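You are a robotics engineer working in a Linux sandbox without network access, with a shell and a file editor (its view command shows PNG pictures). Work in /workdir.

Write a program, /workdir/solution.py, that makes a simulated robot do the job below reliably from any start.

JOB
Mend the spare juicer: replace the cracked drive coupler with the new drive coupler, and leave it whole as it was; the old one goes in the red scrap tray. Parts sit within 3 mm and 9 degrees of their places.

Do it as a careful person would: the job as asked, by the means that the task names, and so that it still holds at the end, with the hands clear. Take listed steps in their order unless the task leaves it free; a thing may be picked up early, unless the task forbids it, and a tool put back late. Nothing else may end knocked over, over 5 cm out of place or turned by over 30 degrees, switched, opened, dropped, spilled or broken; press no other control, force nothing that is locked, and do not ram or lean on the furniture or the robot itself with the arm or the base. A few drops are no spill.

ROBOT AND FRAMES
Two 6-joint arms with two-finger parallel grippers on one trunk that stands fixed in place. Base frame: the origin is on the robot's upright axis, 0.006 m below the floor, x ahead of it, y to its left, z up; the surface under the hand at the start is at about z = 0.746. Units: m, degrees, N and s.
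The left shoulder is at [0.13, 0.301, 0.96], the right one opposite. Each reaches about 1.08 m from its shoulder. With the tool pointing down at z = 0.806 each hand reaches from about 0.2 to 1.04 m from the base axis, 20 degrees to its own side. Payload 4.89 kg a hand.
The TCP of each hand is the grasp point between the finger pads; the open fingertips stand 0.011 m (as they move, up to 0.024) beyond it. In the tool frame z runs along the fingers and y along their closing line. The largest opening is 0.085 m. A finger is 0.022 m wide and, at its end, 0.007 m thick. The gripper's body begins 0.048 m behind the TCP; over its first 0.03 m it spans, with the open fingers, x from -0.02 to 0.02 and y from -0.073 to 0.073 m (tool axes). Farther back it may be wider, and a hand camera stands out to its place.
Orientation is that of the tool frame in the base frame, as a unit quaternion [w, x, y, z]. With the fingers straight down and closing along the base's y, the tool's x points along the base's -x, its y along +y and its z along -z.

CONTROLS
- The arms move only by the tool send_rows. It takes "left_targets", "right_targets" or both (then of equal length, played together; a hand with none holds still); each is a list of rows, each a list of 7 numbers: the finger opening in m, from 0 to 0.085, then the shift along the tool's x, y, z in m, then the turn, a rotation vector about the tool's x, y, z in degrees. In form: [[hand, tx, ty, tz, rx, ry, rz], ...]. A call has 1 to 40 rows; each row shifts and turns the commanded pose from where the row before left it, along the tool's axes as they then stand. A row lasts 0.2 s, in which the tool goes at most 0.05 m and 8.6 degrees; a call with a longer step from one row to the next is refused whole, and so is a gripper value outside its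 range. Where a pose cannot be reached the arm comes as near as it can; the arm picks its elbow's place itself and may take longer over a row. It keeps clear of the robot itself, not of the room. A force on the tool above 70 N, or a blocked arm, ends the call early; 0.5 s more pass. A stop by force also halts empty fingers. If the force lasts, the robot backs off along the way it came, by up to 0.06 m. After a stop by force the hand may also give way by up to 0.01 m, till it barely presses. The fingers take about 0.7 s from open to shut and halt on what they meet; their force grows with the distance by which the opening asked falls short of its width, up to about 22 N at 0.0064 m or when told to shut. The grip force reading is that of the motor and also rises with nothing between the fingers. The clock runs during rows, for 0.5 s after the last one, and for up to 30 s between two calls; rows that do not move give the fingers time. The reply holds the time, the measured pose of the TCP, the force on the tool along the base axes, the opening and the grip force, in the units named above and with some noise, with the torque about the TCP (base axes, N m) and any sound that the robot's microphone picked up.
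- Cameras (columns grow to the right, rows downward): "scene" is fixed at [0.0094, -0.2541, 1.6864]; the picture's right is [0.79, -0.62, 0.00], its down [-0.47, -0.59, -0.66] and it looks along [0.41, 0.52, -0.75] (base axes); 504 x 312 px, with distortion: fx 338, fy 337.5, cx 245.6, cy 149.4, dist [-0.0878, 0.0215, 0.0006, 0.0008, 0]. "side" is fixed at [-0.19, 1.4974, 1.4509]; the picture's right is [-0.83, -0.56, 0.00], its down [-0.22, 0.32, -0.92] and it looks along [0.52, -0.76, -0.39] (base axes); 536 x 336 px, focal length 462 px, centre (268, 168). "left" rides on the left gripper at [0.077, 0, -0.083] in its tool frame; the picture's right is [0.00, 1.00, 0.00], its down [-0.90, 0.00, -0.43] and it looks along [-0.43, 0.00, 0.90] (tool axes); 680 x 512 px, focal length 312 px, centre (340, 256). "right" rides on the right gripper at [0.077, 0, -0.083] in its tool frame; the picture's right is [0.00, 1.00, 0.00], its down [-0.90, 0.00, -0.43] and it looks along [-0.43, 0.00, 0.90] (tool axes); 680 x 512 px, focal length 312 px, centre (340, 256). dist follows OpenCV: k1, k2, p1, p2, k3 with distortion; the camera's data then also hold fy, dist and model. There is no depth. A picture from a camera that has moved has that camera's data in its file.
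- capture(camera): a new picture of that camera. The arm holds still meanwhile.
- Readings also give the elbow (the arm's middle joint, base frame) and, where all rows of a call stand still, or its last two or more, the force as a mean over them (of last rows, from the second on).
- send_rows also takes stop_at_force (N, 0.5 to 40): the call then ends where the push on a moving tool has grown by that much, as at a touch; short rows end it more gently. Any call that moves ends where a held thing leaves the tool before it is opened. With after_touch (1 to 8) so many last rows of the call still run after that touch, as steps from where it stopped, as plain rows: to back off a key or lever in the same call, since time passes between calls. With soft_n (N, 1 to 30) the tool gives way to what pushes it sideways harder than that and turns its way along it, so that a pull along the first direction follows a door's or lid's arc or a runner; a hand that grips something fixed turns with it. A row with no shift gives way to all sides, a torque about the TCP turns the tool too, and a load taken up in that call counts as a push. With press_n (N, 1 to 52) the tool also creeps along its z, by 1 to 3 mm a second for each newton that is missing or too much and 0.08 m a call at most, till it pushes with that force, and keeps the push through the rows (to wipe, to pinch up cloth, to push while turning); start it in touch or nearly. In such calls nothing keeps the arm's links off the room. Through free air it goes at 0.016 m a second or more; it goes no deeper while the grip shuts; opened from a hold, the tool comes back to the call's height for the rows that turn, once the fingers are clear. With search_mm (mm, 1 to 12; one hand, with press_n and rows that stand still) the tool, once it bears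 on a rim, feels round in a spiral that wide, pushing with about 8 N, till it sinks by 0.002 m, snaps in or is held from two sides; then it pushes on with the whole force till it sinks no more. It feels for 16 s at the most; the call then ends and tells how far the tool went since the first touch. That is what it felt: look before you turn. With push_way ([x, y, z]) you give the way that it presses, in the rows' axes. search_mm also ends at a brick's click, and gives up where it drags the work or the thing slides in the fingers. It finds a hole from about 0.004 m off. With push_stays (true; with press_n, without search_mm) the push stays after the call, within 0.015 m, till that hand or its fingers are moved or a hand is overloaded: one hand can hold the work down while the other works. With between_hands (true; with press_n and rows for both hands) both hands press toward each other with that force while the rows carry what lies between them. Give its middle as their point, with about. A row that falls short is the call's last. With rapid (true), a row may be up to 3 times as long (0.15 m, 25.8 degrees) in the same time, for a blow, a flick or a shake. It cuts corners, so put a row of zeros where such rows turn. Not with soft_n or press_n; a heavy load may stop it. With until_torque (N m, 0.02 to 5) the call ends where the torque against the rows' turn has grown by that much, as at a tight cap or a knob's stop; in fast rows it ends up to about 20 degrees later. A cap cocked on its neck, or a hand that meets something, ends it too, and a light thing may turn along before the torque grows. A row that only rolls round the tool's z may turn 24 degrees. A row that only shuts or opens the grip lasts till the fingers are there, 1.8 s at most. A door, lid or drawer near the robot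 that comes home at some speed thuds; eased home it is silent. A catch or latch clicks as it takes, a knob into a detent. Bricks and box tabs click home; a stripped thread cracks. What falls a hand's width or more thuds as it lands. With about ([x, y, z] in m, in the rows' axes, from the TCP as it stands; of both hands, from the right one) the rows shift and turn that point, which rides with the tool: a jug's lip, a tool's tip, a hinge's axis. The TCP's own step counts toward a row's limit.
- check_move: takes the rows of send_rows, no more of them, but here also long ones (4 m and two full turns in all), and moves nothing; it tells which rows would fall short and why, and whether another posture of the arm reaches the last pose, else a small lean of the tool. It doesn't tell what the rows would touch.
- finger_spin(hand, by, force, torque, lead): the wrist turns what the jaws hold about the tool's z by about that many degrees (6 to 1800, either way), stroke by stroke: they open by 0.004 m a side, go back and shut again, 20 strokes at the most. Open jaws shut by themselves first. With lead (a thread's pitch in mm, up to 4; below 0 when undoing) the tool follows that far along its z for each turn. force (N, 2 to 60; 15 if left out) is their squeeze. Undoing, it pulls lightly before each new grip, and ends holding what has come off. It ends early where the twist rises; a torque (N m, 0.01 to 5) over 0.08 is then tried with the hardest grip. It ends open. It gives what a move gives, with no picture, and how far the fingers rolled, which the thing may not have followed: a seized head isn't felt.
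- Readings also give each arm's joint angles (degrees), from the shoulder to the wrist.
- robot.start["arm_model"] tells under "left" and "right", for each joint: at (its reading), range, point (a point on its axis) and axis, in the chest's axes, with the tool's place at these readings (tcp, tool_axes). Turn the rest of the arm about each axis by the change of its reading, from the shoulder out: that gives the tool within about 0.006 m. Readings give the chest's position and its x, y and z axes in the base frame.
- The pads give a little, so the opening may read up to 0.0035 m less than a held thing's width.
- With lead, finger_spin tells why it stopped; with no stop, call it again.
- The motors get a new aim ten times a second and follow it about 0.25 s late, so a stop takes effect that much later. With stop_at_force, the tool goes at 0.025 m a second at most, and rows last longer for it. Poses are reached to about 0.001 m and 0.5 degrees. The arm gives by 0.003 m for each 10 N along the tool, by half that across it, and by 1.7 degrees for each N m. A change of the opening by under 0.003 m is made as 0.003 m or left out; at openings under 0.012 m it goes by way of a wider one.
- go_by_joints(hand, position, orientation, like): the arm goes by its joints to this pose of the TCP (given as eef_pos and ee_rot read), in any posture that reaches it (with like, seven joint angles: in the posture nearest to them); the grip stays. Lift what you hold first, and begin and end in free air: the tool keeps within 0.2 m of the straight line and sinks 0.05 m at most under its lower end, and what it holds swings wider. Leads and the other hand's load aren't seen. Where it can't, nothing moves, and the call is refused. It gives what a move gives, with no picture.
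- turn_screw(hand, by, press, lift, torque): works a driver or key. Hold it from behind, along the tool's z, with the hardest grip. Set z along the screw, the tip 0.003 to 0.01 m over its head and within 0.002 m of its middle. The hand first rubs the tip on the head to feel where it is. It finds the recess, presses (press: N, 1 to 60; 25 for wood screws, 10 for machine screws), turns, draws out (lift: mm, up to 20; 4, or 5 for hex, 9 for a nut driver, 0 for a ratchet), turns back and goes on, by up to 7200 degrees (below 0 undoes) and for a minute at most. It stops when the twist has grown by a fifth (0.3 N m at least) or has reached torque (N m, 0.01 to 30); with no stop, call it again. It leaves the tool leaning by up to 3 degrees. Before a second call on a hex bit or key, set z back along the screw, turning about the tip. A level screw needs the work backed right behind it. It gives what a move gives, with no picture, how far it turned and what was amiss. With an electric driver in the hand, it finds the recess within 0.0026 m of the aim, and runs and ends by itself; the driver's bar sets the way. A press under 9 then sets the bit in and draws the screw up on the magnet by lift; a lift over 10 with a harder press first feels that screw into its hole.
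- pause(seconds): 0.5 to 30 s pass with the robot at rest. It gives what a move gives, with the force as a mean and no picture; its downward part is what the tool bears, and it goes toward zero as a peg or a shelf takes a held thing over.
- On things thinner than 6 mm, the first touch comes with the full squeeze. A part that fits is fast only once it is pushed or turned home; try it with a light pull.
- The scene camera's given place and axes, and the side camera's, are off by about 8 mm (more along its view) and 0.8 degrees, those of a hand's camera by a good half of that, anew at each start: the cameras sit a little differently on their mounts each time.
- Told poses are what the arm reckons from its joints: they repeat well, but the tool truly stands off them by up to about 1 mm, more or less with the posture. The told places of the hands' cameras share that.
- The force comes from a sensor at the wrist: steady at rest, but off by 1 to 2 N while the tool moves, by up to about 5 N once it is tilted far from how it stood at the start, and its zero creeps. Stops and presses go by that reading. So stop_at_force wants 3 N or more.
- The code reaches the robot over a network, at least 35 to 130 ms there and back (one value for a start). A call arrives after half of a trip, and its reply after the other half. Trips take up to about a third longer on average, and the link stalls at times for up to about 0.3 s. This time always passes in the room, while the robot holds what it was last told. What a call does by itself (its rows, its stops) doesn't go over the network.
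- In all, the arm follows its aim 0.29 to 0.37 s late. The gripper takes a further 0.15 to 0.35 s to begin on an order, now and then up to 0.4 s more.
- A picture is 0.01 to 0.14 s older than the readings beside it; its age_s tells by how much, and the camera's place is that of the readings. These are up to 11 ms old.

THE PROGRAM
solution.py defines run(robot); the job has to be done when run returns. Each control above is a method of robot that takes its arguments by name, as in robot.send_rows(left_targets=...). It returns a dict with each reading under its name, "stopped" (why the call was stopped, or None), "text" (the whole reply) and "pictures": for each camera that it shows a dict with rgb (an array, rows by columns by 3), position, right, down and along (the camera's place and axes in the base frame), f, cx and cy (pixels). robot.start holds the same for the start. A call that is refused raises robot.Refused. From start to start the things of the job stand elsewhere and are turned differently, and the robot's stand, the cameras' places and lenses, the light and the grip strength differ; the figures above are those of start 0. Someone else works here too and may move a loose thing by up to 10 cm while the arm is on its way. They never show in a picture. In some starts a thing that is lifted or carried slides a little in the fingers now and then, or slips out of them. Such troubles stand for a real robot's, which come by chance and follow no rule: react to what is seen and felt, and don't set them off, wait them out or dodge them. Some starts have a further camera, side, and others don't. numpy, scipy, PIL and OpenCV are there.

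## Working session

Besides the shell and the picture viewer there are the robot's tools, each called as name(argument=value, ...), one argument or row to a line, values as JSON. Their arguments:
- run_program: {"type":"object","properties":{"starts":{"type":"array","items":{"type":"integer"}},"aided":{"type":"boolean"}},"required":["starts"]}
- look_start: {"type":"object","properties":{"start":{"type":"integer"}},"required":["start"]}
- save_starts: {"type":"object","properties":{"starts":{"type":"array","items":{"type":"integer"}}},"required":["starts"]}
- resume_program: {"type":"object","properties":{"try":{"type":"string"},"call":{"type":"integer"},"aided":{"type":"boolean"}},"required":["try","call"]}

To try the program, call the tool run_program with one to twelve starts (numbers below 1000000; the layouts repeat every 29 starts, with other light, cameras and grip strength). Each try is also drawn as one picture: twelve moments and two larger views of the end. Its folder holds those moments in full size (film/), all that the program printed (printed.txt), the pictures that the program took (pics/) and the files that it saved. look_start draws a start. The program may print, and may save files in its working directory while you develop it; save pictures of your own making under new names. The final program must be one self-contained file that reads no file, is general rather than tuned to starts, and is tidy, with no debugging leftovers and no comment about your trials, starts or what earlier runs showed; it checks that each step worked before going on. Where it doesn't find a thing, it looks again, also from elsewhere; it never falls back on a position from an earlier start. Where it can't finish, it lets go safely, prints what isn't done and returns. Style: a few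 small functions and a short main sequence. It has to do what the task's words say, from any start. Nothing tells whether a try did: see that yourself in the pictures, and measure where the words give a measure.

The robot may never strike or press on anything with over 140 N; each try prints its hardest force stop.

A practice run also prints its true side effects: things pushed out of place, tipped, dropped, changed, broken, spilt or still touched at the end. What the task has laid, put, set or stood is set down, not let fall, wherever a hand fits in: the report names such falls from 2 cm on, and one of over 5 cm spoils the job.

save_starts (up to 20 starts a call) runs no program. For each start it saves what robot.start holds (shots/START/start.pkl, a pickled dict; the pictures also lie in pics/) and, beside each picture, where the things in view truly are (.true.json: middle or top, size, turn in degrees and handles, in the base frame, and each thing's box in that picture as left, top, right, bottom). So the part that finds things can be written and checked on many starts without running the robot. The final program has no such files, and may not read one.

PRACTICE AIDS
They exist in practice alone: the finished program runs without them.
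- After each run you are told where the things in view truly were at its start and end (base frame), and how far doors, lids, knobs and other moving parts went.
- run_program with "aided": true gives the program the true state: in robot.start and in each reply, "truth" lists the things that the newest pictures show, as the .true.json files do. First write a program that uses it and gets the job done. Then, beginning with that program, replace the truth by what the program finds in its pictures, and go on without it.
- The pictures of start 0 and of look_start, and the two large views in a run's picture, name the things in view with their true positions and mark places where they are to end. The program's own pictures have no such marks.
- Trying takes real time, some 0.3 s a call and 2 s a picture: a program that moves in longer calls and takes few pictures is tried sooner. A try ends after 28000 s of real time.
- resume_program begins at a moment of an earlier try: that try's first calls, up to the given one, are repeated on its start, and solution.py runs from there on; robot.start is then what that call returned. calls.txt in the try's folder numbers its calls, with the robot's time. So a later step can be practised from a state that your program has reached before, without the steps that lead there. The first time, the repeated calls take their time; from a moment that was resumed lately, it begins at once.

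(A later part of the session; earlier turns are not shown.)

```bash
cd /workdir && cat src/g_job.py
```

```text
# ---------------------------------------------------------------- handling the parts

TRIES = 7
OVERVIEWS = [(0.42, 0.4, 0), (0.42, 0.0, 0), (0.66, 0.0, 10), (0.75, 0.4, 10)]  # x, y, lean
CLOSE_UPS = [(90, 0), (0, 30), (-90, 0)]  # side, lean


def nudges(twists):
    """Small shifts, in a spiral, and turns with which to feel for a seat."""
    for step, twist in product(range(8), twists):
        yield turn(z=137.5 * step) @ shift(0.0008 * step ** 0.5) @ turn(z=twist - 137.5 * step)


def lack(balls, obstacles):
    """How much higher the balls would have to be to clear the obstacles."""
    over = norm(balls[:, None, :2] - obstacles[:, :2], axis=2) < balls[:, 3:] + obstacles[:, 2] + 0.01
    return (obstacles[:, 3] - balls[:, 2:3] + balls[:, 3:])[over].max()


class Mender:
    """The left hand looks and carries; the right one steadies the juicer."""

    def __init__(self, robot):
        self.robot, self.left, self.right = robot, Arm(robot, 'left'), Arm(robot, 'right')
        self.table, self.stack = Table(), list(WHOLE)
        self.held, self.in_hand, self.dropped = None, None, False

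    # ------------------------------------------------------------ getting about

    def trouble(self, arm, hands, target=None):
        """For each pose of the hand, how far it is out of reach or in the way of things other than the target."""
        obstacles = self.table.obstacles(but=self.held)
        if target is not None:
            obstacles = obstacles[norm(obstacles[:, :2] - target[:2], axis=1) > np.minimum(obstacles[:, 2], 0.06)]
        return np.array([3 * strain + max(0, lack(balls, obstacles)) for balls, strain in map(arm.limbs, hands)])

    def best(self, options, target=None):
        """Of (pose, cost) pairs for the left hand, the cheapest pose that is free of trouble."""
        hands, costs = zip(*options)
        return hands[np.argmin(costs + 300 * self.trouble(self.left, hands, target))]

    def travel(self, arm, goal):
        """Go to goal over the top of whatever stands on the way."""
        path = [arm.hand()] + arm.between(arm.hand(), goal, 0.035)
        obstacles, needs = self.table.obstacles(but=self.held), []
        for pose in path:
            balls = arm.limbs(pose)[0]
            if self.held and arm is self.left:
                load, radius = pose @ self.in_hand, SHAPES[self.held].radius * self.table.scale
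                balls = np.vstack([balls, [*load[:2, 3], self.table.span(self.held, load)[0] + radius, radius]])
            needs.append(pose[2, 3] + lack(balls, obstacles) + 0.02)
        heights = ndimage.grey_dilation(needs, structure=[-0.06, -0.04, -0.02, 0, 0, 0, -0.02, -0.04, -0.06], mode='nearest')
        path = [shift(z=max(0, height - pose[2, 3])) @ pose for pose, height in zip(path, heights)]
        if needs[-1] - 0.02 < goal[2, 3]:
            return arm.move(*path, goal)
        arm.move(*path)
        if arm.feel(goal, 6):
            raise Missed('the hand met something')

    # ------------------------------------------------------------ looking

    def picture(self):
        picture = self.robot.capture(camera='left')['pictures']['left']
        return View(picture, self.left.hand(), self.left.read('opening'))

    def look(self, point, height, angle=None, lean=0):
        """A picture from about this height over a point, with the camera on the side that angle gives."""
        self.left.grip = 0 if self.held else OPEN
        over = self.left.facing(point)
        side = 0 if angle is None else angle - yaw(over)
        self.travel(self.left, self.best(
            (over @ turn(y=lean + more) @ turn(z=side + off) @ shift(z=height + back), abs(more) / 30 + abs(off) / 60 + back * 10)
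            for more, off, back in product(range(-24, 50, 8), (0, 45, -45, 90, -90, 180), (0, 0.04, 0.1, 0.2))))
        return self.picture()

    def overviews(self, aside=0):
        for x, y, lean in OVERVIEWS:
            self.travel(self.left, shift(x, y + aside, 1.21) @ turn(z=180) @ turn(y=lean))
            yield self.picture()

    def around(self, point):
        """Pictures of the table round a point, then of all of it."""
        point = np.r_[point[:2], self.table.level]
        for height, angle in ((0.26, 0), (0.3, 100), (0.3, -100)):
            yield self.look(point, height, yaw(self.left.facing(point)) + angle)
        yield from self.overviews()

    def survey(self):
        """Find the juicer, the tray, the new coupler and the free parts of the table."""
        self.stand_by()
        tried = np.zeros((0, 3))
        for aside in (0, 0.08, -0.04, 0.14, 0.04):
            table = self.table = Table()
            far, height = list(self.overviews(aside)), PARTS['strainer'].seat * table.scale
            guesses = table.likely(far, ['strainer'], [shift(z=table.level + height)], 'light', height)
            guesses = [guess for guess in guesses if sum(norm(tried - guess[:3, 3], axis=1) < 0.05) < 2]
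            if not guesses:
                continue
            table.poses['strainer'], tried = guesses[0], np.vstack([tried, guesses[0][:3, 3]])
            top = tried[-1] + (0, 0, 0.095)
            with suppress(Missed):
                near = [self.look(top, 0.06, yaw(self.left.facing(top)) + angle, lean) for angle, lean in CLOSE_UPS]
                if table.calibrate(near, far):
                    table.chart(far + near)
                    any(map(table.find_tray, far))
                    return self.search('new', chain(far, self.around(top)))
        raise Failed('the juicer was not found')

    def recognise(self, view, names, span=0.02):
        """Fit the parts to a picture, near where they are thought to be; tell whether they are there."""
        table, first = self.table, names[0]
        last = table.poses[first]
        square = first in COUPLERS and tilt(last) < 45
        angles = range(-40, 50, 10) if square else range(-30, 31, 2) if span > 0.02 else (0,)
        guess = shift(*last[:3, 3]) @ turn(z=yaw(last)) if tilt(last) < 6 else last
        turned = [guess @ turn(z=angle) for angle in angles]
        guesses = [guess] + table.rank([view], names, turned, offsets(span, 0.002))[:2]
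        if first == 'base':
            there = table.choose([view], names, guesses, [0.005, 0.005, 0, 0, 0, 2]) > 0.38
        else:
            score, pose = table.choose([view], names, guesses, [0.005, 0.005, 0.001, 0, 0, 5]), table.poses[first]
            leaning = table.fit([view], names, [0.005, 0.005, 0.004, 8, 8, 5])
            if tilt(last) < 45 and leaning < score + 0.1:
                table.poses[first] = pose
            if square:
                table.poses[first] = table.poses[first] @ turn(z=90 * round((yaw(table.poses['base']) - yaw(pose)) / 90))
            there = max(score, leaning) > PARTS[first].sure
        if not there:
            table.place(names, last)
        return there

    def inspect(self, names):
        """Look at the parts from close by; tell whether they are there."""
        for _ in range(3):
            pose = self.table.poses[names[-1]]
            top = np.r_[self.table.middle(names[-1])[:2], max(self.table.span(name, self.table.poses[name])[1] for name in names)]
            if not self.recognise(self.look(top, 0.045, yaw(pose)), names):
                return False
            if norm(self.table.middle(names[-1])[:2] - top[:2]) < 0.015:
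                return True
        return False

    def search(self, name, views, aloft=False):
        """Find a part, standing or lying, on the table or, if aloft, on the juicer."""
        table, names, part = self.table, [name], PARTS[name]
        postures = [turn(z=yaw(table.poses['base']) + angle) for angle in ((0, 30, 60) if name in COUPLERS else (0,))]
        postures += [turn(z=angle) @ turn(y=lean) @ shift(z=-0.025)
                     for angle, lean in product(range(0, 360, 20), FALLEN.get(name, ()))]
        postures = [table.rest(name, posture, table.level) for posture in postures]
        perches = [shift(*table.poses['base'][:2, 3], part.seat * table.scale + rise) @ posture
                   for rise in np.arange(0, 0.025, 0.006) for posture in postures if aloft]
        for view in views:
            guesses = table.likely([view], names, postures, part.colour, 0.02)[:6]
            guesses += table.rank([view], names, perches, offsets(0.048, 0.003))[:3]
            if table.choose([view], names, guesses, [0.005, 0.005, 0.001, 1, 1, 10]) > 0.3 and self.inspect(names):
                return
        raise Failed(f'the {LABELS[name]} was not found')

    def locate_juicer(self):
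        """Bring up to date where the juicer stands, with all that sits on it."""
        table = self.table
        fixed = {name: table.poses[name] for name in self.stack if name not in LOOSE}
        if not self.inspect(self.stack):
            views = self.around(table.middle('base'))
            if not any(self.recognise(view, self.stack, 0.11) and self.inspect(self.stack) for view in views):
                raise Failed('the juicer was lost from sight')
        if 'bowl' in self.stack and norm((table.poses['base'] - fixed['base'])[:2, 3]) < PLAY:
            table.poses.update(fixed)

    def locate_tray(self):
        table = self.table
        if not any(map(table.find_tray, self.overviews() if table.tray is None else self.around(table.tray))):
            raise Failed('the scrap tray was not found')

    def locate(self, name):
        """Bring up to date where a part is."""
        last, dropped, self.dropped = self.table.middle(name), self.dropped, False
        if name in self.stack or name == 'new':
            self.locate_juicer()
        if name not in self.stack and (dropped or not self.inspect([name])):
            self.search(name, self.around(last), aloft=norm((last - self.table.middle('base'))[:2]) < 0.1)

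    def confirm(self, name, pose):
        """Make sure that a part stands where it was put."""
        self.table.poses[name] = pose
        if not self.inspect([name]) or norm((self.table.poses[name] - pose)[:3, 3]) > 0.007 or tilt(self.table.poses[name]) > 5:
            raise Missed('it did not stay where it was put')

    def check_hold(self, view):
        """See how the held part sits in the fingers; tell whether that could be made out."""
        if self.left.read('opening') < 0.4 * PARTS[self.held].width:
            raise Missed('it slipped out of the fingers')
        names, turns = [self.held], self.held in PERIODS
        guesses = [view.hand @ self.in_hand @ turn(z=angle) for angle in ((0, -10, 10) if turns else (0,))]
        guesses += self.table.rank([view], names, guesses, offsets(0.008, 0.001, np.arange(-0.01, 0.006, 0.001)))[:1]
        seen = self.table.choose([view], names, guesses, [0.002, 0.002, 0.003, 2, 2, 4 * turns]) > 0.27
        if seen:
            self.in_hand = inv(view.hand) @ self.table.poses[self.held]
        return seen

    # ------------------------------------------------------------ taking and putting down

    def grasps(self, name):
        """Ways to take a part where it is, as (pose of the hand, cost)."""
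        pose, part, scale = self.table.poses[name], PARTS[name], self.table.scale
        radius, height = np.multiply(part.pinch, scale)
        sides = range(-180, 180, 30) if radius else (0, 90, -90, 180)
        for side, way, lean in product(sides, {radius, -radius}, (0,) if radius else range(-60, 61, 10)):
            grasp = turn(z=side) @ shift(0, way, height) @ turn(y=lean) @ shift(z=fingertip(part.width * scale) - 0.011)
            if name != 'bowl' or grasp[0, 3] < 0.7 * radius:
                far = norm((pose @ grasp)[:2, 3] - self.left.shoulder[:2])
                yield pose @ grasp, abs(side) / 200 + abs(lean) / 10 + tilt(pose @ grasp) ** 2 / 900 + far

    def reach_for(self, name):
        """Bring the left hand before a part, if it can so that it may seat it too; return where it grips."""
        table = self.table
        hands, costs = zip(*self.grasps(name))
        carry = table.poses['base'] @ shift(z=PARTS[name].seat + 0.07) @ inv(table.poses[name])
        costs += np.minimum(0.9, 100 * self.trouble(self.left, [carry @ hand for hand in hands], table.middle('base')))
        hand = self.best(zip(hands, costs), table.middle(name))
        self.travel(self.left, hand @ shift(z=0.05))
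        return hand

    def grip(self, name, approach):
        part = PARTS[name]
        self.left.grip = part.gap
        hand = approach(name)
        self.left.feel(hand, 6)
        if norm((self.left.hand() - hand)[:3, 3]) > 0.006:
            raise Missed('the fingers met something')
        self.left.fingers(0)
        if not 0.4 * part.width < self.left.read('opening') < part.width * self.table.scale + 0.01:
            raise Missed('the fingers did not get it')
        self.held, self.in_hand = name, inv(self.left.hand()) @ self.table.poses[name]
        self.stack = [other for other in self.stack if other != name]

    def pick(self, name):
        table, pose = self.table, self.table.poses[name]
        off_axis = norm((pose - table.poses['base'])[:2, 3])
        stuck = name in COUPLERS and off_axis < 0.006 and tilt(pose) < 10
        self.grip(name, self.steady if stuck else self.reach_for)
        rise = self.stack_top() - table.span(name, pose)[0] + 0.02 if off_axis < 0.06 else 0.04
        self.left.move(shift(z=rise) @ self.left.hand(), step=0.008)
        if stuck:
            self.left.move(shift(z=0.05) @ self.left.hand())
            self.stand_by()

    def steady(self, name):
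        """Bring the left hand over a coupler and hold the juicer down by its collar with the right one."""
        table = self.table
        self.right.grip = 0.052 * table.scale
        collar = self.right.facing(apply(table.poses['base'], np.array([0, 0, 0.1012 * table.scale])))
        options = []
        for swing, lean in product(range(-45, 46, 15), (50, 58)):
            hold = collar @ turn(z=swing) @ shift(0.002, 0, 0.009) @ turn(y=lean) @ shift(z=fingertip(self.right.grip))
            holds = [hold, hold @ shift(z=0.14)]
            balls = np.vstack([self.right.limbs(pose)[0] for pose in holds])
            cost = 300 * self.trouble(self.right, holds, collar[:, 3]).max() + abs(swing) / 100
            for hand, _ in self.grasps(name):
                if tilt(hand) < 8:
                    own = self.left.limbs(hand)[0]
                    crowding = np.maximum(0, 0.025 + own[:, 3:] + balls[:, 3] - norm(own[:, None, :3] - balls[:, :3], axis=2))
                    options.append((cost + 300 * self.trouble(self.left, [hand], collar[:, 3])[0] + 30 * crowding.sum(), hand, hold))
        _, hand, hold = min(options, key=lambda option: option[0])
        self.travel(self.left, hand @ shift(z=0.1))
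        self.travel(self.right, shift(z=0.02) @ hold @ shift(z=0.14))
        self.right.move(shift(z=0.012) @ hold, step=0.015)
        if not self.right.feel(shift(z=-0.012) @ hold):
            raise Missed('the right hand did not find the juicer')
        self.right.press(42, 3, push_stays=True)
        return hand

    def stand_by(self):
        """Take the right hand out of the left one's way."""
        if tilt(self.right.hand()) > 30:
            if self.right.read('force')[2] > 15:
                self.right.press(2, 2)
            self.right.move(shift(z=0.015) @ self.right.hand(), step=0.008)
            self.right.move(self.right.hand() @ shift(z=0.14), step=0.02)
        self.travel(self.right, self.right.facing(self.right.shoulder + (0.3, -0.2, 0.24)))

    def stack_top(self):
        return max(self.table.span(name, self.table.poses[name])[1] for name in self.stack)

    def lower(self, hand):
        """Lower the held part until it bears on something."""
        width = self.left.read('opening')
        self.left.feel(hand)
        if self.left.read('opening') < 0.8 * width - 0.001:
            raise Missed('it slipped in the fingers')

    def release(self):
        self.table.poses[self.held] = self.left.hand() @ self.in_hand
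        self.left.fingers(PARTS[self.held].gap)
        self.held = None
        self.left.move(self.left.hand() @ shift(z=0.05), step=0.012)

    def set_down(self, spots, floor):
        """Stand the held part on the best of these (spot, cost) pairs."""
        table, name, options = self.table, self.held, []
        for (spot, cost), off, lean in product(spots, range(-180, 180, 45), (0, 10, 20) if name in COUPLERS else (0,)):
            over = self.left.facing(spot)
            pose = table.rest(name, over @ turn(y=lean) @ turn(z=yaw(table.poses['base']) + off - yaw(over)), floor)
            options.append((pose @ inv(self.in_hand), cost + abs(off) / 45 + lean / 5))
        hands, costs = zip(*options)
        costs += 300 * np.array([self.left.limbs(shift(z=0.08) @ hand)[1] for hand in hands])
        hand = self.best(zip(hands, costs), table.tray if floor > table.level else None)
        self.travel(self.left, shift(z=0.07) @ hand)
        known = self.check_hold(self.picture())
        self.lower(shift(z=-0.014) @ hand)
        pose = self.left.hand() @ self.in_hand
        if known and abs(table.span(name, pose)[0] - floor) > 0.011:
            table.bare &= norm(GRID - pose[:2, 3], axis=2) > 0.04
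            raise Missed('it did not come down on a free spot')
        self.release()
        self.confirm(name, shift(*pose[:2, 3], floor) @ turn(z=yaw(pose)))

    def park(self):
        """Stand the held part on a free spot near the juicer."""
        table, radius = self.table, SHAPES[self.held].radius * self.table.scale
        room = depth_in(table.bare) - radius
        for x, y, r, _ in table.obstacles(but=self.held)[1:]:
            room = np.minimum(room, norm(GRID - (x, y), axis=2) - r - radius)
        reach = norm(GRID - self.left.shoulder[:2], axis=2)
        cost = (norm(GRID - table.middle('base')[:2], axis=2) + 5 * np.maximum(0, 0.06 - room) + 500 * np.maximum(0, 0.02 - room)
                + 20 * np.maximum(0, abs(reach - 0.57) - 0.2) + 20 * np.maximum(0, 0.32 - GRID[..., 0]))[::6, ::6].ravel()
        self.set_down([(GRID[::6, ::6].reshape(-1, 2)[i], cost[i]) for i in np.argsort(cost)[:80]], table.level)

    def scrap(self):
        """Stand the cracked coupler in the tray."""
        self.locate_tray()
        self.set_down([(self.table.tray, 0)], self.table.level + 0.004)
        self.locate_tray()
        if norm(self.table.middle('old')[:2] - self.table.tray) > 0.04:
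            raise Missed('it is not in the tray')

    def push_home(self, hand):
        """Lower the held part toward its seat; return by how much it stays short of it."""
        self.lower(shift(z=-0.006) @ hand)
        short = (self.left.hand() - hand)[2, 3]
        if self.held in COUPLERS and -0.005 < short < 0.028:
            for force, seconds in ((22, 2), (52, 8), (2, 2)):
                self.left.press(force, seconds)
            short = max(0, (self.left.hand() - hand)[2, 3])
        return short

    def seat(self):
        """Put the held part on the juicer, feeling for the way in."""
        table, name, part = self.table, self.held, PARTS[self.held]
        guide = table.poses[part.guide]
        angle = yaw(guide if name == 'cone' else table.poses['base'])
        goal = shift(*guide[:2, 3], table.level + part.seat * table.scale) @ turn(z=angle)
        above = clear = self.stack_top() - goal[2, 3] + 0.015
        self.travel(self.left, shift(z=clear) @ goal @ inv(self.in_hand))
        for nudge in nudges(part.twists):
            view = self.picture()
            if not self.check_hold(view) or tilt(self.in_hand) > 8:
                break
            if name in ('new', 'cone') and table.match([view], self.stack) < 0.4:
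                break
            hand = goal @ nudge @ inv(self.in_hand)
            self.left.move(shift(z=above - 0.002) @ hand)
            short = self.push_home(hand)
            if short < -0.005:
                break
            if short < 0.003:
                self.release()
                self.confirm(name, goal)
                self.centre(name)
                return self.stack.append(name)
            above = min(clear, short + 0.025)
            self.left.move(shift(z=above) @ hand, step=0.008)
        self.left.move(shift(z=clear) @ self.left.hand(), step=0.008)
        self.park()
        self.locate_juicer()
        raise Missed('it did not go in')

    def centre(self, name):
        """Slide a seated part within its play on to the juicer's axis."""
        for _ in range(2):
            pose = self.table.poses[name]
            way = (self.table.poses['base'] - pose)[:2, 3]
            if PARTS[name].guide in LOOSE and norm(way) > 0.0016:
                self.grip(name, self.reach_for)
                self.left.feel(shift(*way) @ self.left.hand())
                self.release()
                self.confirm(name, shift(*way) @ pose)

    def recover(self):
        """After a step that failed: let go of nothing that is held, and get both hands into free air."""
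        self.left.send(np.zeros((8, 6)))
        if self.held and self.left.read('opening') < 0.4 * PARTS[self.held].width:
            self.table.poses[self.held] = self.table.rest(self.held, self.left.hand() @ self.in_hand, self.table.level)
            self.held, self.dropped = None, True
        if not self.held and self.left.grip == 0:
            self.left.fingers(min(OPEN, self.left.read('opening') + 0.02))
        self.left.follow([shift(z=0.06) @ self.left.hand()], 0.012)
        self.stand_by()

    def bring(self, name, put):
        """Take a part and put it somewhere; one that had fallen over is stood up first."""
        for _ in range(TRIES):
            try:
                if not self.held:
                    self.locate(name)
                    self.pick(name)
                upright = self.check_hold(self.picture()) and tilt(self.in_hand) < 8
                if upright or put != self.seat:
                    return put()
                self.park()
            except Missed as trouble:
                print(f'{LABELS[name]}: {trouble}; trying again')
                self.recover()
        raise Failed(f'the {LABELS[name]} could not be put in its place')

    def withdraw(self):
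        """Set down what is still held and take both hands clear."""
        with suppress(Failed, Missed, self.robot.Refused):
            self.recover()
            if self.held:
                self.park()
        self.left.follow([shift(z=max(0, 1.1 - self.left.hand()[2, 3])) @ self.left.hand()], 0.03)


def run(robot):
    mender = Mender(robot)
    steps = [(name, mender.park, 'taken off') for name in reversed(LOOSE)]
    steps += [('old', mender.scrap, 'scrapped')] + [(name, mender.seat, 'fitted') for name in ['new'] + LOOSE]
    try:
        mender.survey()
        while steps:
            mender.bring(*steps[0][:2])
            steps.pop(0)
        print('The juicer is mended.')
    except (Failed, Missed, robot.Refused) as trouble:
        print(f'Stopped: {trouble}.', '; '.join(f'{LABELS[name]} not {done}' for name, _, done in steps))
    mender.withdraw()
```

```bash
cd /workdir && cat src/a_geo.py src/b_shape.py src/c_parts.py src/e_table.py src/z_debug.py; cat build.py seg.sh drop_all.py
```

```text
"""Mend the spare juicer: take it apart, swap the drive coupler and build it up again."""
from collections import namedtuple
from contextlib import suppress
from itertools import chain, product

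import cv2
import numpy as np
from numpy.linalg import inv, norm
from scipy import ndimage
from scipy.optimize import least_squares
from scipy.spatial.transform import Rotation


class Failed(Exception):
    """The job cannot go on."""


class Missed(Exception):
    """A step did not work and may be tried again."""


# ---------------------------------------------------------------- poses (4 x 4; metres, degrees)

def shift(x=0.0, y=0.0, z=0.0):
    pose = np.eye(4)
    pose[:3, 3] = x, y, z
    return pose


def turn(x=0.0, y=0.0, z=0.0):
    pose = np.eye(4)
    pose[:3, :3] = cv2.Rodrigues(np.radians([x, y, z]))[0]
    return pose


def apply(pose, points):
    return points @ pose[:3, :3].T + pose[:3, 3]


def unit(vectors):
    return vectors / (norm(vectors, axis=-1, keepdims=True) + 1e-12)


def wrap(angle, period=360):
    return (angle + period / 2) % period - period / 2


def heading(vector):
    return np.degrees(np.arctan2(vector[1], vector[0]))


def tilt(pose):
    return np.degrees(np.arccos(np.clip(pose[2, 2], -1, 1)))


def split(pose):
    """A pose as x, y, z, its lean about the base's x and y, and its yaw."""
    lean = tilt(pose) * unit(np.array([-pose[1, 2], pose[0, 2]]))
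    return np.r_[pose[:3, 3], lean, heading((turn(*-lean) @ pose)[:, 0])]


def join(values):
    return shift(*values[:3]) @ turn(*values[3:5]) @ turn(z=values[5])


def yaw(pose):
    return split(pose)[5]


# ---------------------------------------------------------------- what the parts look like

class Shape:
    """A turned profile (radius, height) plus blocks (x, x, y, y, z, z), given in mm; x points to the spout."""

    def __init__(self, profile, blocks=()):
        self.profile = np.array(profile) / 1000
        self.blocks = np.reshape(blocks, (-1, 3, 2)) / 1000
        self.hull = np.vstack([self.profile, self.profile[1] * (1, 0), self.blocks[:, ::2, 1]])
        self.radius, self.height = self.hull.max(0)
        section = cv2.fillPoly(np.zeros((256, 256), np.uint8), [np.int32(self.profile * 2000 + (0, 8))], 1)
        self.section = cv2.erode(section, np.ones((3, 3))) > 0
        self.straight = list(self.block_edges())

    def circles(self, eye):
        """Sharp bends of the profile show all round, soft ones only on the outline."""
        sides = unit(np.diff(self.profile, axis=0))
        for (r, z), below, above in zip(self.profile[1:], sides, sides[1:]):
            a = np.linspace(0, 2 * np.pi, int(20 + 1000 * r), endpoint=False)
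            sight = np.c_[z - eye[2] + 0 * a, eye[0] * np.cos(a) + eye[1] * np.sin(a) - r]
            shows = (below @ above < 0.7) | ((sight @ below) * (sight @ above) < 0)
            yield np.c_[r * np.cos(a), r * np.sin(a), z + 0 * a, -np.sin(a), np.cos(a), 0 * a][shows]

    def block_edges(self):
        for block in self.blocks:
            for a, b in product(np.array(list(product(*block))), repeat=2):
                if np.count_nonzero(b - a) == 1 and (b - a).sum() > 0.005:
                    points = np.linspace(a, b, int(norm(b - a) / 0.0025) + 2)[1:-1]
                    yield np.c_[points, 0 * points + unit(b - a)]

    def outlines(self, eye):
        for a, b in zip(self.profile, self.profile[1:]):
            if b[1] - a[1] > 0.004:
                r, z = np.linspace(a, b, int(norm(b - a) / 0.0025) + 2)[1:-1].T
                slope = (b[0] - a[0]) / (b[1] - a[1])
                cos = (r + slope * (eye[2] - z)) / norm(eye[:2])
                for side in (-1, 1):
                    angle = np.arctan2(eye[1], eye[0]) + side * np.arccos(np.clip(cos, -1, 1))
                    c, s = np.cos(angle), np.sin(angle)
                    yield np.c_[r * c, r * s, z, slope * c, slope * s, 1 + 0 * z][abs(cos) < 0.9]

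    def edges(self, eye):
        """Points and directions of the edges that may show from the eye."""
        return np.hsplit(np.concatenate([*self.straight, *self.circles(eye), *self.outlines(eye)]), 2)

    def holds(self, points):
        x, y, z = np.moveaxis(points, -1, 0)
        inside = self.section[tuple(np.clip([z * 2000 + 8, np.hypot(x, y) * 2000], 0, 255).astype(int))]
        for block in self.blocks:
            inside |= ((points > block[:, 0] + 0.0002) & (points < block[:, 1] - 0.0002)).all(-1)
        return inside


class Reamer(Shape):
    """A dome with twelve ribs on a round rim; their feet draw a star."""

    def __init__(self, profile):
        super().__init__(profile)
        (r, self.rim), a = self.profile[3], np.linspace(0, 2 * np.pi, 97)
        star = np.c_[r * self.ribs(a) * np.cos(a), r * self.ribs(a) * np.sin(a), self.rim + 0 * a]
        self.straight = [np.c_[(star[1:] + star[:-1]) / 2, unit(np.diff(star, axis=0))]]

    def ribs(self, angle):
        return 1 - 0.155 * np.sin(6 * angle) ** 2

    def holds(self, points):
        x, y, z = np.moveaxis(points, -1, 0)
        size = np.where(z > self.rim, self.ribs(np.arctan2(y, x)) + 0.02, 1)
        return super().holds(np.stack([x / size, y / size, z], -1))


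@SHAPES@

# seat: height of its foot on the juicer; guide: the part that centres it; twists: turns to try if it
# doesn't go in; sure: how well its edges have to match; pinch: radius and height at which the pads
# take it; width: what they take; gap: their opening on the way there.
Part = namedtuple('Part', 'seat guide twists colour sure pinch width gap')
PARTS = {
    'old': Part(0.0936, 'base', (0,), 'warm', 0.42, (0, 0.044), 0.015, 0.036),
    'new': Part(0.0936, 'base', (0, 3, -3), 'blue', 0.42, (0, 0.037), 0.015, 0.036),
    'bowl': Part(0.0936, 'base', (0, 1.3, -1.3), 'warm', 0.52, (0.0638, 0.037), 0.005, 0.03),
    'strainer': Part(0.1321, 'bowl', (0,), 'light', 0.52, (0.0584, 0.031), 0.004, 0.028),
    'cone': Part(0.1376, 'new', (0, 30, -30), 'light', 0.32, (0, 0.016), 0.05, 0.075),
    'cover': Part(0.1505, 'strainer', (0,), 'light', 0.38, (0, 0.064), 0.024, 0.05),
}
PERIODS = {'bowl': 360, 'cone': 30}  # the turn after which it looks the same
FALLEN = {'old': (76, 102, 126), 'new': (102,), 'cone': (95,)}  # its tilts when it lies or leans
PLAY = 0.003  # how far the loose parts can shift on the juicer
LOOSE = ['bowl', 'strainer', 'cone', 'cover']
WHOLE = ['base', 'old'] + LOOSE
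COUPLERS = ['old', 'new']
LABELS = {'base': 'juicer', 'old': 'cracked coupler', 'new': 'new coupler', **{name: name for name in LOOSE}}


class Table(Scene):
    """The scene with the table top: what is bare, what stands tall on it and where the tray is."""

    def __init__(self):
        super().__init__()
        self.level, self.white, self.tray = 0.746, np.zeros(3), None
        self.top, self.bare, self.tall = (np.full(GRID.shape[:2], value) for value in (True, False, False))

    def flat(self, view, image, height=0.0):
        """An image laid out on the grid at this height over the table; nan where the view doesn't reach."""
        points = np.dstack([GRID, np.full(GRID.shape[:2], self.level + height)])
        cells = sample(image, self.project(view, points))
        cells[~self.in_view(view, points) | (unit(view.told[:3, 3] - points)[..., 2] < 0.5)] = np.nan
        return cells

    def coloured(self, logs, colour):
        r, g, b = np.moveaxis(logs - self.white, -1, 0)
        return {'light': (b + g > 1) & (r - b < 0.35), 'blue': b - r > 0.3, 'warm': (r - b > 0.3) & (g - b > 0.1),
                'red': (r - g > 0.15) & (g - b < r - g)}[colour]

    def mostly(self, logs, colour):
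        """The cells that have this colour in most of the views that show them."""
        return self.coloured(logs, colour).sum(0) > np.isfinite(logs[..., 0]).sum(0) / 2

    def chart(self, views):
        """Tell the bare table by its being smooth and of the colour that surrounds the juicer."""
        self.level, apart = self.poses['base'][2, 3], norm(GRID - self.poses['base'][:2, 3], axis=2)
        ring, cells = abs(apart - 0.13) < 0.03, []
        for view in views:
            slope = np.hypot(cv2.Sobel(view.log, -1, 1, 0), cv2.Sobel(view.log, -1, 0, 1)).max(2) / 8
            image = np.dstack([view.log, cv2.dilate(slope, None)])
            cells.append(self.flat(view, image))
            cells[-1][self.behind(view, 'base') | self.behind(view, 'strainer')] = np.nan
        logs, slopes = np.array(cells)[..., :3], np.array(cells)[..., 3]
        hues = logs - logs.mean(3, keepdims=True)
        self.white = np.nanmedian(hues[:, ring], axis=(0, 1))
        plain = np.zeros_like(ring)
        for like in (norm(hues - self.white, axis=3) < 0.13) & (slopes < 0.06) & (logs.mean(3) < 0.5):
            like = ndimage.binary_opening(like, iterations=2)
            plain |= ndimage.binary_propagation(depth_in(like) > 0.06, mask=like)
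        labels = ndimage.label(plain)[0]
        self.bare = labels == np.bincount(labels[ring & plain], minlength=1).argmax()
        hull = cv2.convexHull(cv2.findNonZero(np.uint8(self.bare)))
        self.top = cv2.fillConvexPoly(np.uint8(self.bare), hull, 1) > 0
        taken = ~self.bare & (apart > 0.1) & (self.top | self.mostly(logs, 'light') & (depth_in(~self.top) < 0.15))
        broad = depth_in(depth_in(~taken) < 0.015) > 0.075
        self.tall = (depth_in(~broad) < 0.095) & ~self.bare & (apart > 0.1)

    def behind(self, view, name):
        """The cells that a ball round this part hides from the view."""
        eye, points = view.told[:3, 3], np.dstack([GRID, np.full(GRID.shape[:2], self.level)])
        return norm(np.cross(unit(points - eye), self.middle(name) - eye), axis=2) < 1.3 * SHAPES[name].radius * self.scale

    def find_tray(self, view):
        """The tray is a red rectangle on the table."""
        red = self.coloured(self.flat(view, view.log, 0.02), 'red') & self.top
        red = ndimage.binary_opening(ndimage.binary_fill_holes(red), iterations=2)
        for outline in cv2.findContours(np.uint8(red), cv2.RETR_EXTERNAL, cv2.CHAIN_APPROX_NONE)[0]:
            middle, sides, _ = cv2.minAreaRect(outline)
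            middle = GRID[0, 0] + np.flip(middle) * CELL
            if (0.075 < min(sides) * CELL and max(sides) * CELL < 0.2 and norm(middle - self.middle('bowl')[:2]) > 0.11
                    and cv2.contourArea(outline) > 0.8 * np.prod(sides)):
                self.tray, self.tall = middle, self.tall & (norm(GRID - middle, axis=2) > 0.13)
                return True
        return False

    def obstacles(self, but=None):
        """Upright cylinders (x, y, radius, top) round all that stands on the table."""
        found = [(0, 0, 9, self.level)] + [(*cell, 0.01, self.level + 0.31) for cell in GRID[::4, ::4][self.tall[::4, ::4]]]
        if self.tray is not None:
            found.append((*self.tray, 0.095, self.level + 0.035))
        for name, pose in self.poses.items():
            if name != but:
                found.append((*self.middle(name)[:2], SHAPES[name].radius * self.scale, self.span(name, pose)[1]))
        return np.array(found)

    def likely(self, views, names, postures, colour, height):
        """Poses in which the parts may be, the likeliest first, wherever the table shows their colour."""
        votes = self.mostly(np.array([self.flat(view, view.log, height) for view in views]), colour)
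        votes = ndimage.binary_erosion(votes) & self.top & ~self.tall
        for name in set(self.poses) - set(names):
            votes &= norm(GRID - self.middle(name)[:2], axis=2) > SHAPES[name].radius
        tiles = np.unique(np.round(GRID[votes] / 0.06), axis=0) * 0.06
        poses = self.rank(views, names, [shift(*tile) @ pose for tile in tiles for pose in postures], offsets(0.036, 0.004))
        return [pose for pose in poses if norm(GRID[votes] - pose[:2, 3], axis=1).min() < 0.03]




# ---- debug harness (practice builds only)
import pickle, time, traceback
np.set_printoptions(precision=1, suppress=True, linewidth=220)
_OUT = open('out.txt', 'w'); _LOG = []; _TT = {}; _M = []
_N = dict(cover='juicer cover', cone='reamer cone', strainer='pulp strainer', bowl='juicer bowl', old='cracked drive coupler', new='new drive coupler', base='spare juicer')
def _say(*a): print('%3.0f c%d' % (max(_M[0].left.reply['time'], _M[0].right.reply['time']), _M[1]), *a, file=_OUT, flush=True)
def _v(p): return split(p) * [1e3, 1e3, 1e3, 1, 1, 1]
def _err(k):
    tb = _M[0].table
    if _N[k] not in _TT or k not in tb.poses: return ''
    t = _TT[_N[k]]; h = dict(cover=.0712, cone=.0543, strainer=.0333, bowl=.0543, old=.0635, new=.0635, base=.1142)[k]
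    c = apply(tb.poses[k], np.array([.0145 if k == 'bowl' else 0, 0, h / 2]) * tb.scale)
    return 'ERR %s %s yaw %.1f tilt %.1f/%d' % (k, 1e3 * (c - t['centre']), wrap(yaw(tb.poses[k]) - t['yaw'] + 90, 360 if k in ('bowl', 'base') else 90), tilt(tb.poses[k]), t['tilt'])
def _wrap(cls, name, after=None, before=None):
    f = getattr(cls, name)
    def g(self, *a, **k):
        if before: before(self, a, k)
        r = f(self, *a, **k)
        if after: after(self, a, k, r)
        return r
    setattr(cls, name, g)
for _n in ('locate', 'pick', 'park', 'scrap', 'seat', 'search', 'recover', 'steady', 'confirm', 'grip'):
    _wrap(Mender, _n, before=lambda s, a, k, n=_n: _say('>', n, a[:1] or s.held))
_wrap(Mender, 'release', before=lambda s, a, k: s.held == 'new' and _say('   felt press [%.1f]' % (1e3 * ((s.left.hand() @ s.in_hand)[2, 3] - s.table.level - .0936 * s.table.scale))))
_wrap(Mender, 'best', lambda s, a, k, r: (lambda t: t > 0 and _say('   TROUBLE %.0f' % (1e3 * t)))(s.trouble(s.left, [r], *a[1:])[0]))
TRIES = 5
_DROPS = set()
_lower = Mender.lower
def _dropping(s, hand):
    key = s.held, 'seat' if norm((hand - s.table.poses['base'])[:2, 3]) < 0.075 else 'park'
    if key in _DROPS:
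        _DROPS.remove(key); _say('DROP', *key)
        rng = np.random.default_rng(int(s.left.reply['time'] * 100))
        s.left.move(shift(*rng.normal(0, 0.0015, 2), -0.028 if key[1] == 'park' else 0.005) @ s.left.hand() @ turn(*rng.normal(0, 2, 3)))
        s.left.fingers(PARTS[s.held].gap); s.left.send(np.zeros((3, 6))); s.left.fingers(0)
        if s.left.read('opening') < 0.002: raise Missed('it slipped in the fingers')
    return _lower(s, hand)
Mender.lower = _dropping
_wrap(Mender, '__init__', lambda s, a, k, r: _M.extend([s, 0]))
_wrap(Mender, 'recognise', lambda s, a, k, r: _say('   rec', r, _err(a[1][0])))
_wrap(Scene, 'choose', lambda s, a, k, r: _say('   fit p%d' % (len(_LOG) - 1), '+'.join(a[1]), '%.2f' % r, _v(s.poses[a[1][0]]), _err(a[1][0])))
_wrap(Scene, 'calibrate', lambda s, a, k, r: _say('calib %.3f' % s.scale, s.match(a[0] + a[1], WHOLE) * 100, _v(s.mount)))
_wrap(Mender, 'check_hold', lambda s, a, k, r: _say('   hold', _v(s.in_hand)))
_wrap(Table, 'find_tray', lambda s, a, k, r: _say('   tray', r, s.tray if s.tray is None else s.tray * 1e3, _TT.get('red scrap tray', {}).get('centre')))
_wrap(Arm, 'feel', lambda s, a, k, r: _say('   felt', s.side, 1e3 * (s.hand() - a[0])[:3, 3]))
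_wrap(Arm, 'send', lambda s, a, k, r: _say('     ', s.side[0], len(a[0]), _v(s.hand()), 'F', s.read('force'), 'o %.1f' % (1e3 * s.read('opening')), s.read('grip_force'), (r or '')[:80],
      [l for l in s.reply['text'].split('\n') if not l.startswith(('left', 'right', 'time', 'chest', 'stopped'))] or ''))
class _Spy:
    def __init__(s, robot): s.r, s.start, s.Refused = robot, robot.start, robot.Refused
    def send_rows(s, **k): _M[1] += 1; return s.r.send_rows(**k)
    def capture(s, **k):
        _M[1] += 1; r = s.r.capture(**k); _TT.update({t['name']: t for t in r.get('truth') or []}); m = _M[0]
        p = dict(r['pictures']['left']); p.pop('rgb')
        _LOG.append(dict(pic=p, hand=m.left.hand(), opening=m.left.read('opening'), truth=dict(_TT), poses=dict(m.table.poses), scale=m.table.scale, mount=m.table.mount, held=m.held, in_hand=m.in_hand, stack=list(m.stack)))
        return r
_run = run
def run(robot):
    try: _run(_Spy(robot))
    except Exception: print(traceback.format_exc()[-600:])
    finally:
        _say('cpu', time.process_time()); pickle.dump((_LOG, vars(_M[0].table)), open('log.pkl', 'wb'))
import glob,sys,dims,textwrap
def fmt(rows): return '['+', '.join('('+',\0'.join('%g'%round(float(v),1) for v in r)+')' for r in rows)+']'
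def shape(v,head,ind,tail):
    out=textwrap.fill(head+('Reamer(' if 'cone' in head else 'Shape(')+fmt(v[0])+(',' if v[1] else ')'+tail),118,subsequent_indent=' '*(len(head)+7))
    if v[1]: out+='\n'+textwrap.fill(' '*(len(head)+6)+fmt(v[1])+')'+tail,118,subsequent_indent=' '*(len(head)+7))
    return out.replace('\0',' ')
def source(debug):
    sp=dims.specs(dims.D)
    sh=shape(sp['old'],'COUPLER = ',0,'')+"\nSHAPES = {\n    'old': COUPLER,\n    'new': COUPLER,\n"+'\n'.join(shape(v,"    '%s': "%k,4,',') for k,v in sp.items() if k not in('old','new'))+'\n}'
    return ''.join(open(f).read() for f in sorted(glob.glob('/workdir/src/*.py')) if debug or 'z_' not in f).replace('@SHAPES@',sh)
if __name__=='__main__':
    s=source('clean' not in sys.argv)+''.join(open(f).read() for f in sys.argv[1:] if f.endswith('.py')); compile(s,'solution.py','exec'); open('/workdir/solution.py','w').write(s); print(s.count('\n'),'lines')
# seg.sh run from to [filter]
awk -v a=$2 -v b=$3 '{c=substr($2,2)+0} c>=a&&c<=b' runs/$1/out.txt | sed -E "s/stopped in row ([0-9]+) \((left|right) hand\): the force on the tool changed.*/TOUCH r\1/; s/\['stops so far.*//; s/base\+[a-z+]*/stack/; s/ +/ /g; s/\[ /[/g; s/^ ?[0-9]+ c/c/" | grep -E "${4:-.}" | cut -c1-150
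_DROPS.update(product(PARTS, ['park', 'seat']))
```

```bash
cd /workdir && cat src/d_view.py; cat rep.py; ls; ls runs 2>/dev/null | tail -20
```

```text
# ---------------------------------------------------------------- seeing

CELL = 0.005
GRID = np.dstack(np.mgrid[0.1:1.35:CELL, -0.6:1.1:CELL])
NO_OFFSET = np.zeros((1, 3))


def fingertip(opening):
    """How far the fingertips stand beyond the TCP."""
    return np.interp(opening, [0, 0.03, 0.05, 0.07, 0.085], [0.024, 0.0235, 0.0205, 0.016, 0.011])


def offsets(span, step, heights=(0,)):
    steps = np.arange(-span, span + step / 2, step)
    return np.array(list(product(steps, steps, heights)))


def sample(image, pixels):
    return cv2.remap(image, np.float32(pixels), None, cv2.INTER_LINEAR)


def depth_in(cells):
    """How far each cell lies inside a region of the grid."""
    return ndimage.distance_transform_edt(cells) * CELL


class View:
    """A picture of the left hand's camera."""

    def __init__(self, picture, hand, opening):
        self.told = shift(*picture['position'])
        self.told[:3, :3] = np.transpose([picture['right'], picture['down'], picture['along']])
        self.focal, self.centre = picture['f'], np.array([picture['cx'], picture['cy']]) - 0.5
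        self.hand, self.opening = hand, opening
        rgb = np.float32(picture['rgb'])
        self.tone = cv2.GaussianBlur(np.sqrt(rgb + 20), (0, 0), 0.8)
        self.log = np.log(cv2.GaussianBlur(rgb, (0, 0), 1.2) + 12)
        grey = (np.ptp(self.log, axis=2) < 0.35) & (rgb.mean(2) > 35)
        self.log -= np.percentile(self.log[grey].mean(1), 25)
        slope = (cv2.Sobel(self.tone, -1, 1, 0) + 1j * cv2.Sobel(self.tone, -1, 0, 1)) / 8
        doubled = (slope ** 2).sum(2)
        doubled /= abs(doubled) + 0.15
        glare = ndimage.binary_erosion(rgb.min(2) > 240)
        grain = np.dstack([doubled.real, doubled.imag, np.float32(1 - glare / 2)])
        self.grain = {blur: cv2.GaussianBlur(grain, (0, 0), blur) for blur in (0.5, 2)}

    def in_fingers(self, points):
        x, y, z = np.moveaxis(apply(inv(self.hand), points), -1, 0)
        back, out = z + fingertip(self.opening), abs(y) - self.opening / 2
        return ((back > -0.002) & (abs(x) < 0.013 + 0.15 * back) & (out < 0.011 + 0.7 * back)
                & (out > -0.001 - np.maximum(back - 0.045, 0)))

    def nearest_edges(self, pixels, normals, reach):
        """Offset along each normal to the likeliest edge of the picture, and its weight."""
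        steps = np.arange(-reach - 1.5, reach + 1.6, 0.5)
        line = sample(self.tone, pixels[:, None] + steps[:, None] * normals[:, None])
        slope = norm(line[:, 2:] - line[:, :-2], axis=2)
        before, peak, after = slope[:, :-2], slope[:, 1:-1], slope[:, 2:]
        offset = steps[2:-2] + 0.25 * (after - before) / (abs(2 * peak - before - after) + 1e-6)
        weight = (peak > before) * (peak >= after) * peak ** 2 / (peak ** 2 + 0.3)
        best = np.arange(len(pixels)), (weight * np.exp(-(steps[2:-2] / reach) ** 2)).argmax(1)
        return offset[best], weight[best]


class Scene:
    """Where the parts are thought to be, how big they are and how the camera sits on its mount."""

    def __init__(self):
        self.poses, self.scale, self.mount = {}, 1.04, np.eye(4)

    def middle(self, name):
        return apply(self.poses[name], np.array([0, 0, SHAPES[name].height * self.scale / 2]))

    def span(self, name, pose):
        """Lowest and highest z of a part in this pose."""
        r, z = SHAPES[name].hull.T * self.scale
        z, r = pose[2, 3] + z * pose[2, 2], r * norm(pose[:2, 2])
        return min(z - r), max(z + r)

    def rest(self, name, pose, floor):
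        return shift(z=floor - self.span(name, pose)[0]) @ pose

    def place(self, names, pose):
        """Give the first part this pose; the others go with it."""
        motion = pose @ inv(self.poses.setdefault(names[0], pose))
        self.poses.update({name: motion @ self.poses[name] for name in names})

    def project(self, view, points):
        local = apply(inv(view.told @ self.mount), points)
        return view.centre + view.focal * local[..., :2] / np.maximum(local[..., 2:], 0.001)

    def in_view(self, view, points):
        """Which points lie in the picture and not behind a finger."""
        eye = (view.told @ self.mount)[:3, 3]
        seen = (abs(self.project(view, points) - view.centre) < view.centre - 6).all(-1)
        rays = points[seen][:, None] - eye
        ways = np.minimum(np.arange(0.06, 0.16, 0.007)[:, None] / norm(rays, axis=2, keepdims=True), 1)
        seen[seen] = ~view.in_fingers(eye + rays * ways).any(1)
        return seen

    def visible(self, view, points, owner):
        """Which points of a part are hidden by nothing; the cover is clear."""
        eye = (view.told @ self.mount)[:3, 3]
        seen = self.in_view(view, points)
        for name, pose in self.poses.items():
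            if (name == owner or name != 'cover') and norm((pose - self.poses[owner])[:2, 3]) < 0.15:
                start, end = (apply(inv(pose), p) / self.scale for p in (points[seen, None], eye))
                seen[seen] = ~SHAPES[name].holds(start + unit(end - start) * np.arange(0.0015, 0.13, 0.002)[:, None]).any(1)
        return seen

    def edges(self, view, names):
        """The visible edges of these parts, each as two close points in the base frame."""
        found = []
        for name in names:
            pose = self.poses[name]
            points, along = SHAPES[name].edges((inv(pose) @ view.told @ self.mount)[:3, 3] / self.scale)
            pairs = apply(pose, np.stack([points, points + 0.001 * along]) * self.scale)
            found.append(pairs[:, self.visible(view, pairs[0], name)])
        return np.concatenate(found, 1)

    def trace(self, view, edges):
        """Pixels and normals of edges in the picture."""
        pixels, ahead = self.project(view, edges)
        return pixels, unit(ahead - pixels)[..., ::-1] * (1, -1)

    def match(self, views, names, shifts=NO_OFFSET, blur=0.5, doubt=20):
        """How well the parts' edges agree with the pictures (up to 1), for each shift; doubt favours many edges."""
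        total, count = np.zeros(len(shifts)), doubt
        for view in views:
            edges = self.edges(view, names)
            if edges.size:
                pixels, normals = self.trace(view, edges[:, None] + shifts[:, None])
                grain = sample(view.grain[blur], pixels)
                u, v = np.moveaxis(normals, -1, 0)
                total += (grain[..., 0] * (u * u - v * v) + grain[..., 1] * 2 * u * v).sum(1)
                count += grain[..., 2].sum(1)
        return total / count

    def rank(self, views, names, guesses, shifts):
        """Each guessed pose at its best shift, the likeliest first."""
        found = []
        for guess in guesses:
            self.place(names, guess)
            scores = self.match(views, names, shifts, blur=2)
            found.append((scores.max(), shift(*shifts[scores.argmax()]) @ guess))
        return [pose for _, pose in sorted(found, key=lambda pair: -pair[0])]

    def fit(self, views, names, freedom, reaches=(5, 3, 2, 2)):
        """Move the parts as one until their edges lie on those of the pictures; tell how well they do.

        freedom holds the expected errors of x, y, z and of the turns about the part's axes; then,
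        for a calibration, those of the scale and of the camera's mount.
        """
        freedom = np.r_[freedom, np.zeros(13 - len(freedom))]
        poses, scale, mount = dict(self.poses), self.scale, self.mount
        pivot = poses[names[0]] @ shift(z=SHAPES[names[0]].height / 2)
        freedom[5] *= len(SHAPES[names[0]].straight) > 0

        def adopt(guess):
            change = np.zeros(13)
            change[freedom > 0] = guess * freedom[freedom > 0]
            grow = np.diag([1 + change[6]] * 3 + [1])
            motion = shift(*change[:3]) @ pivot @ turn(*change[3:6]) @ grow @ inv(pivot)
            self.poses.update({name: motion @ poses[name] @ inv(grow) for name in names})
            self.scale, self.mount = scale * grow[0, 0], mount @ shift(*change[7:10]) @ turn(*change[10:])
            return motion

        def errors(guess):
            motion = adopt(guess)
            misses = [weight * np.arcsinh(2 * ((self.project(view, apply(motion, points)) - seen) * normals).sum(1))
                      for view, points, seen, normals, weight in pairs]
            return np.concatenate([*misses, 2 * guess])

        guess = np.zeros(np.count_nonzero(freedom))
        for reach in reaches:
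            back, pairs = inv(adopt(guess)), []
            for view in views:
                edges = self.edges(view, names)
                if edges.size:
                    pixels, normals = self.trace(view, edges)
                    offset, weight = view.nearest_edges(pixels, normals, reach)
                    pairs.append((view, apply(back, edges[0]), pixels + offset[:, None] * normals, normals, weight))
            guess = least_squares(errors, guess, max_nfev=8).x
        adopt(guess)
        return self.match(views, names)[0]

    def choose(self, views, names, guesses, freedom):
        """Fit the parts from each of these poses and keep the best; tell how good that is."""
        found = [(0, self.poses.get(names[0], shift()))]
        for guess in guesses:
            self.place(names, guess)
            found.append((self.fit(views, names, freedom), self.poses[names[0]]))
        score, pose = max(found, key=lambda pair: pair[0])
        self.place(names, pose)
        if names[0] in PERIODS:
            self.find_turn(views, names[0])
            score = self.fit(views, names, freedom)
        return score

    def calibrate(self, near, far):
        """From pictures of the whole juicer: its pose and size, and the camera's place on its mount."""
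        rough, names = self.poses['strainer'], ['strainer', 'cover', 'bowl']
        rows, values = [np.diag([0, 0, 0, 0.2, 0.2, 0.2, 0.04])], [np.zeros(7)]
        self.assemble(rough)
        for view in near:
            guesses = [shift(z=z) @ rough for z in np.arange(-0.04, 0.041, 0.004)]
            self.choose([view], names, self.rank([view], names, guesses, offsets(0.036, 0.002))[:3], [0.01] * 3)
            seen = self.poses['strainer'][:3, 3]
            rows.append(np.c_[np.eye(3), -view.told[:3, :3], view.told[:3, 3] - seen])
            values.append(seen)
        answer = np.linalg.lstsq(np.vstack(rows), np.concatenate(values), rcond=None)[0]
        self.mount, self.scale = shift(*answer[3:6]), self.scale * (1 + answer[6])
        self.assemble(shift(*answer[:3]))
        freedom = [0.01] * 3 + [0, 0, 5, 0.03] + [0.01] * 3 + [0.6] * 3
        self.fit(near + far, WHOLE, freedom)
        self.find_turn(near, 'bowl')
        self.assemble(shift(*self.poses['strainer'][:3, 3]) @ turn(z=yaw(self.poses['bowl'])))
        agrees = self.fit(near + far, WHOLE, freedom) > 0.38 and all(self.match([view], WHOLE) > 0.3 for view in near)
        return agrees and 0.88 < self.scale < 1.2

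    def find_turn(self, views, name):
        """Turn a part to where the pictures show its spout or its ribs, if they do."""
        period, scores = PERIODS[name], []
        guesses = [self.poses[name] @ turn(z=wrap(angle, period)) for angle in range(period)]
        for guess in guesses:
            self.poses[name] = guess
            scores.append(self.match(views, [name], doubt=1000)[0])
        self.poses[name] = guesses[np.argmax(scores) if max(scores) > scores[0] + 0.008 else 0]

    def assemble(self, strainer):
        """The whole juicer round a strainer in this pose."""
        base = strainer @ shift(z=-PARTS['strainer'].seat * self.scale)
        self.poses = {'base': base, **{name: base @ shift(z=PARTS[name].seat * self.scale) for name in WHOLE[1:]}}


import sys,re,glob
for d in sorted(glob.glob(f'runs/{sys.argv[1]}_*'),key=lambda d:int(d.split('start')[1].split('_')[0])):
    L=open(d+'/out.txt').read().split('\n'); o=[]; seat=None; run=[]
    def flush():
        global run
        if run: o.append(' '.join(run) if len(run)<4 else '%s..(%d)..%s'%(run[0],len(run),run[-1]))
        run=[]
    for i,l in enumerate(L):
        m=re.search(r'> (\w+) \(?\'?(\w+)',l)
        if m:
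            flush(); seat=m[1]=='seat'
            if seat: o.append('|'+m[2][:3])
            if m[1] in('recover','search') and int(l.split()[1][1:])>20 and i<len(L)-8: o.append('<%s %s %s>'%(m[1][:3],m[2][:3],l.split()[1]))
        if seat and 'felt' in l: run.append(l.replace(']',' ').replace('[',' ').split()[-1])
        if 'TROUBLE' in l and int(l.split()[-1])>3: o.append('T'+l.split()[-1])
        if 'DROP' in l: o.append(l[l.index('DROP'):])
        if "['" in l and not any(l[l.index("['"):] in x for x in o): o.append(l.split()[1]+l[l.index("['"):])
    last={}
    for l in L:
        m=re.search(r'fit p\d+ (\w+)\S* (\S+) .*ERR \w+ \[(.*)\] yaw (\S+) tilt (\S+)',l)
        if m: last[m[1]]='%s:%s/%.1f'%(m[1][:3],m[2][1:],max(abs(float(v)) for v in m[3].split()))
    low={}
    for l,n in zip(L,L[1:]):
        m=re.search(r'fit p\d+ (\w+)\S* (\S+) ',l)
        if m and ('rec' in n or 'hold' in n): k=m[1][:3]+('H' if 'hold' in n else ''); low[k]=min(low.get(k,1),float(m[2]))
        if 'calib' in l: low['cal']=float(l.split('[')[1].split(']')[0])/100
    if 'low' in sys.argv: last={k:'%s%d'%(k,100*v) for k,v in sorted(low.items())}
    print((d[14:]+' '+' '.join(o))[:420],'#',' '.join(last.values()) if len(sys.argv)>2 else '')
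aided.py
build.py
cal.pkl
dims.json
dims.py
drop_all.py
e1.py
e10.py
e2.py
e3.py
e4.py
e5.py
e6.py
e7.py
e8.py
e9.py
ed.py
fitdims.py
lib0.py
mont.py
off.py
pics
rep.py
runs
seg.sh
shots
solution.py
src
src_016
start0
summ.py
t1.py
t10.py
t11.py
t12.py
t13.py
t14.py
t15.py
t16.py
t17.py
t18.py
t19.py
t2.py
t20.py
t21.py
t22.py
t23.py
t24.py
t25.py
t26.py
t27.py
t28.py
t29.py
t3.py
t30.py
t31.py
t4.py
t5.py
t6.py
t7.py
t8.py
t9.py
tr.py
vis.py
016_start3
016_start5
017_start18
017_start19
017_start20
017_start22
020_start1003
023_start1020
023_start1034
023_start1043
023_start1046
023_start1051
023_start1052
023_start1061
023_start1065
023_start18
024_start19
024_start22
024_start23
024_start24
```

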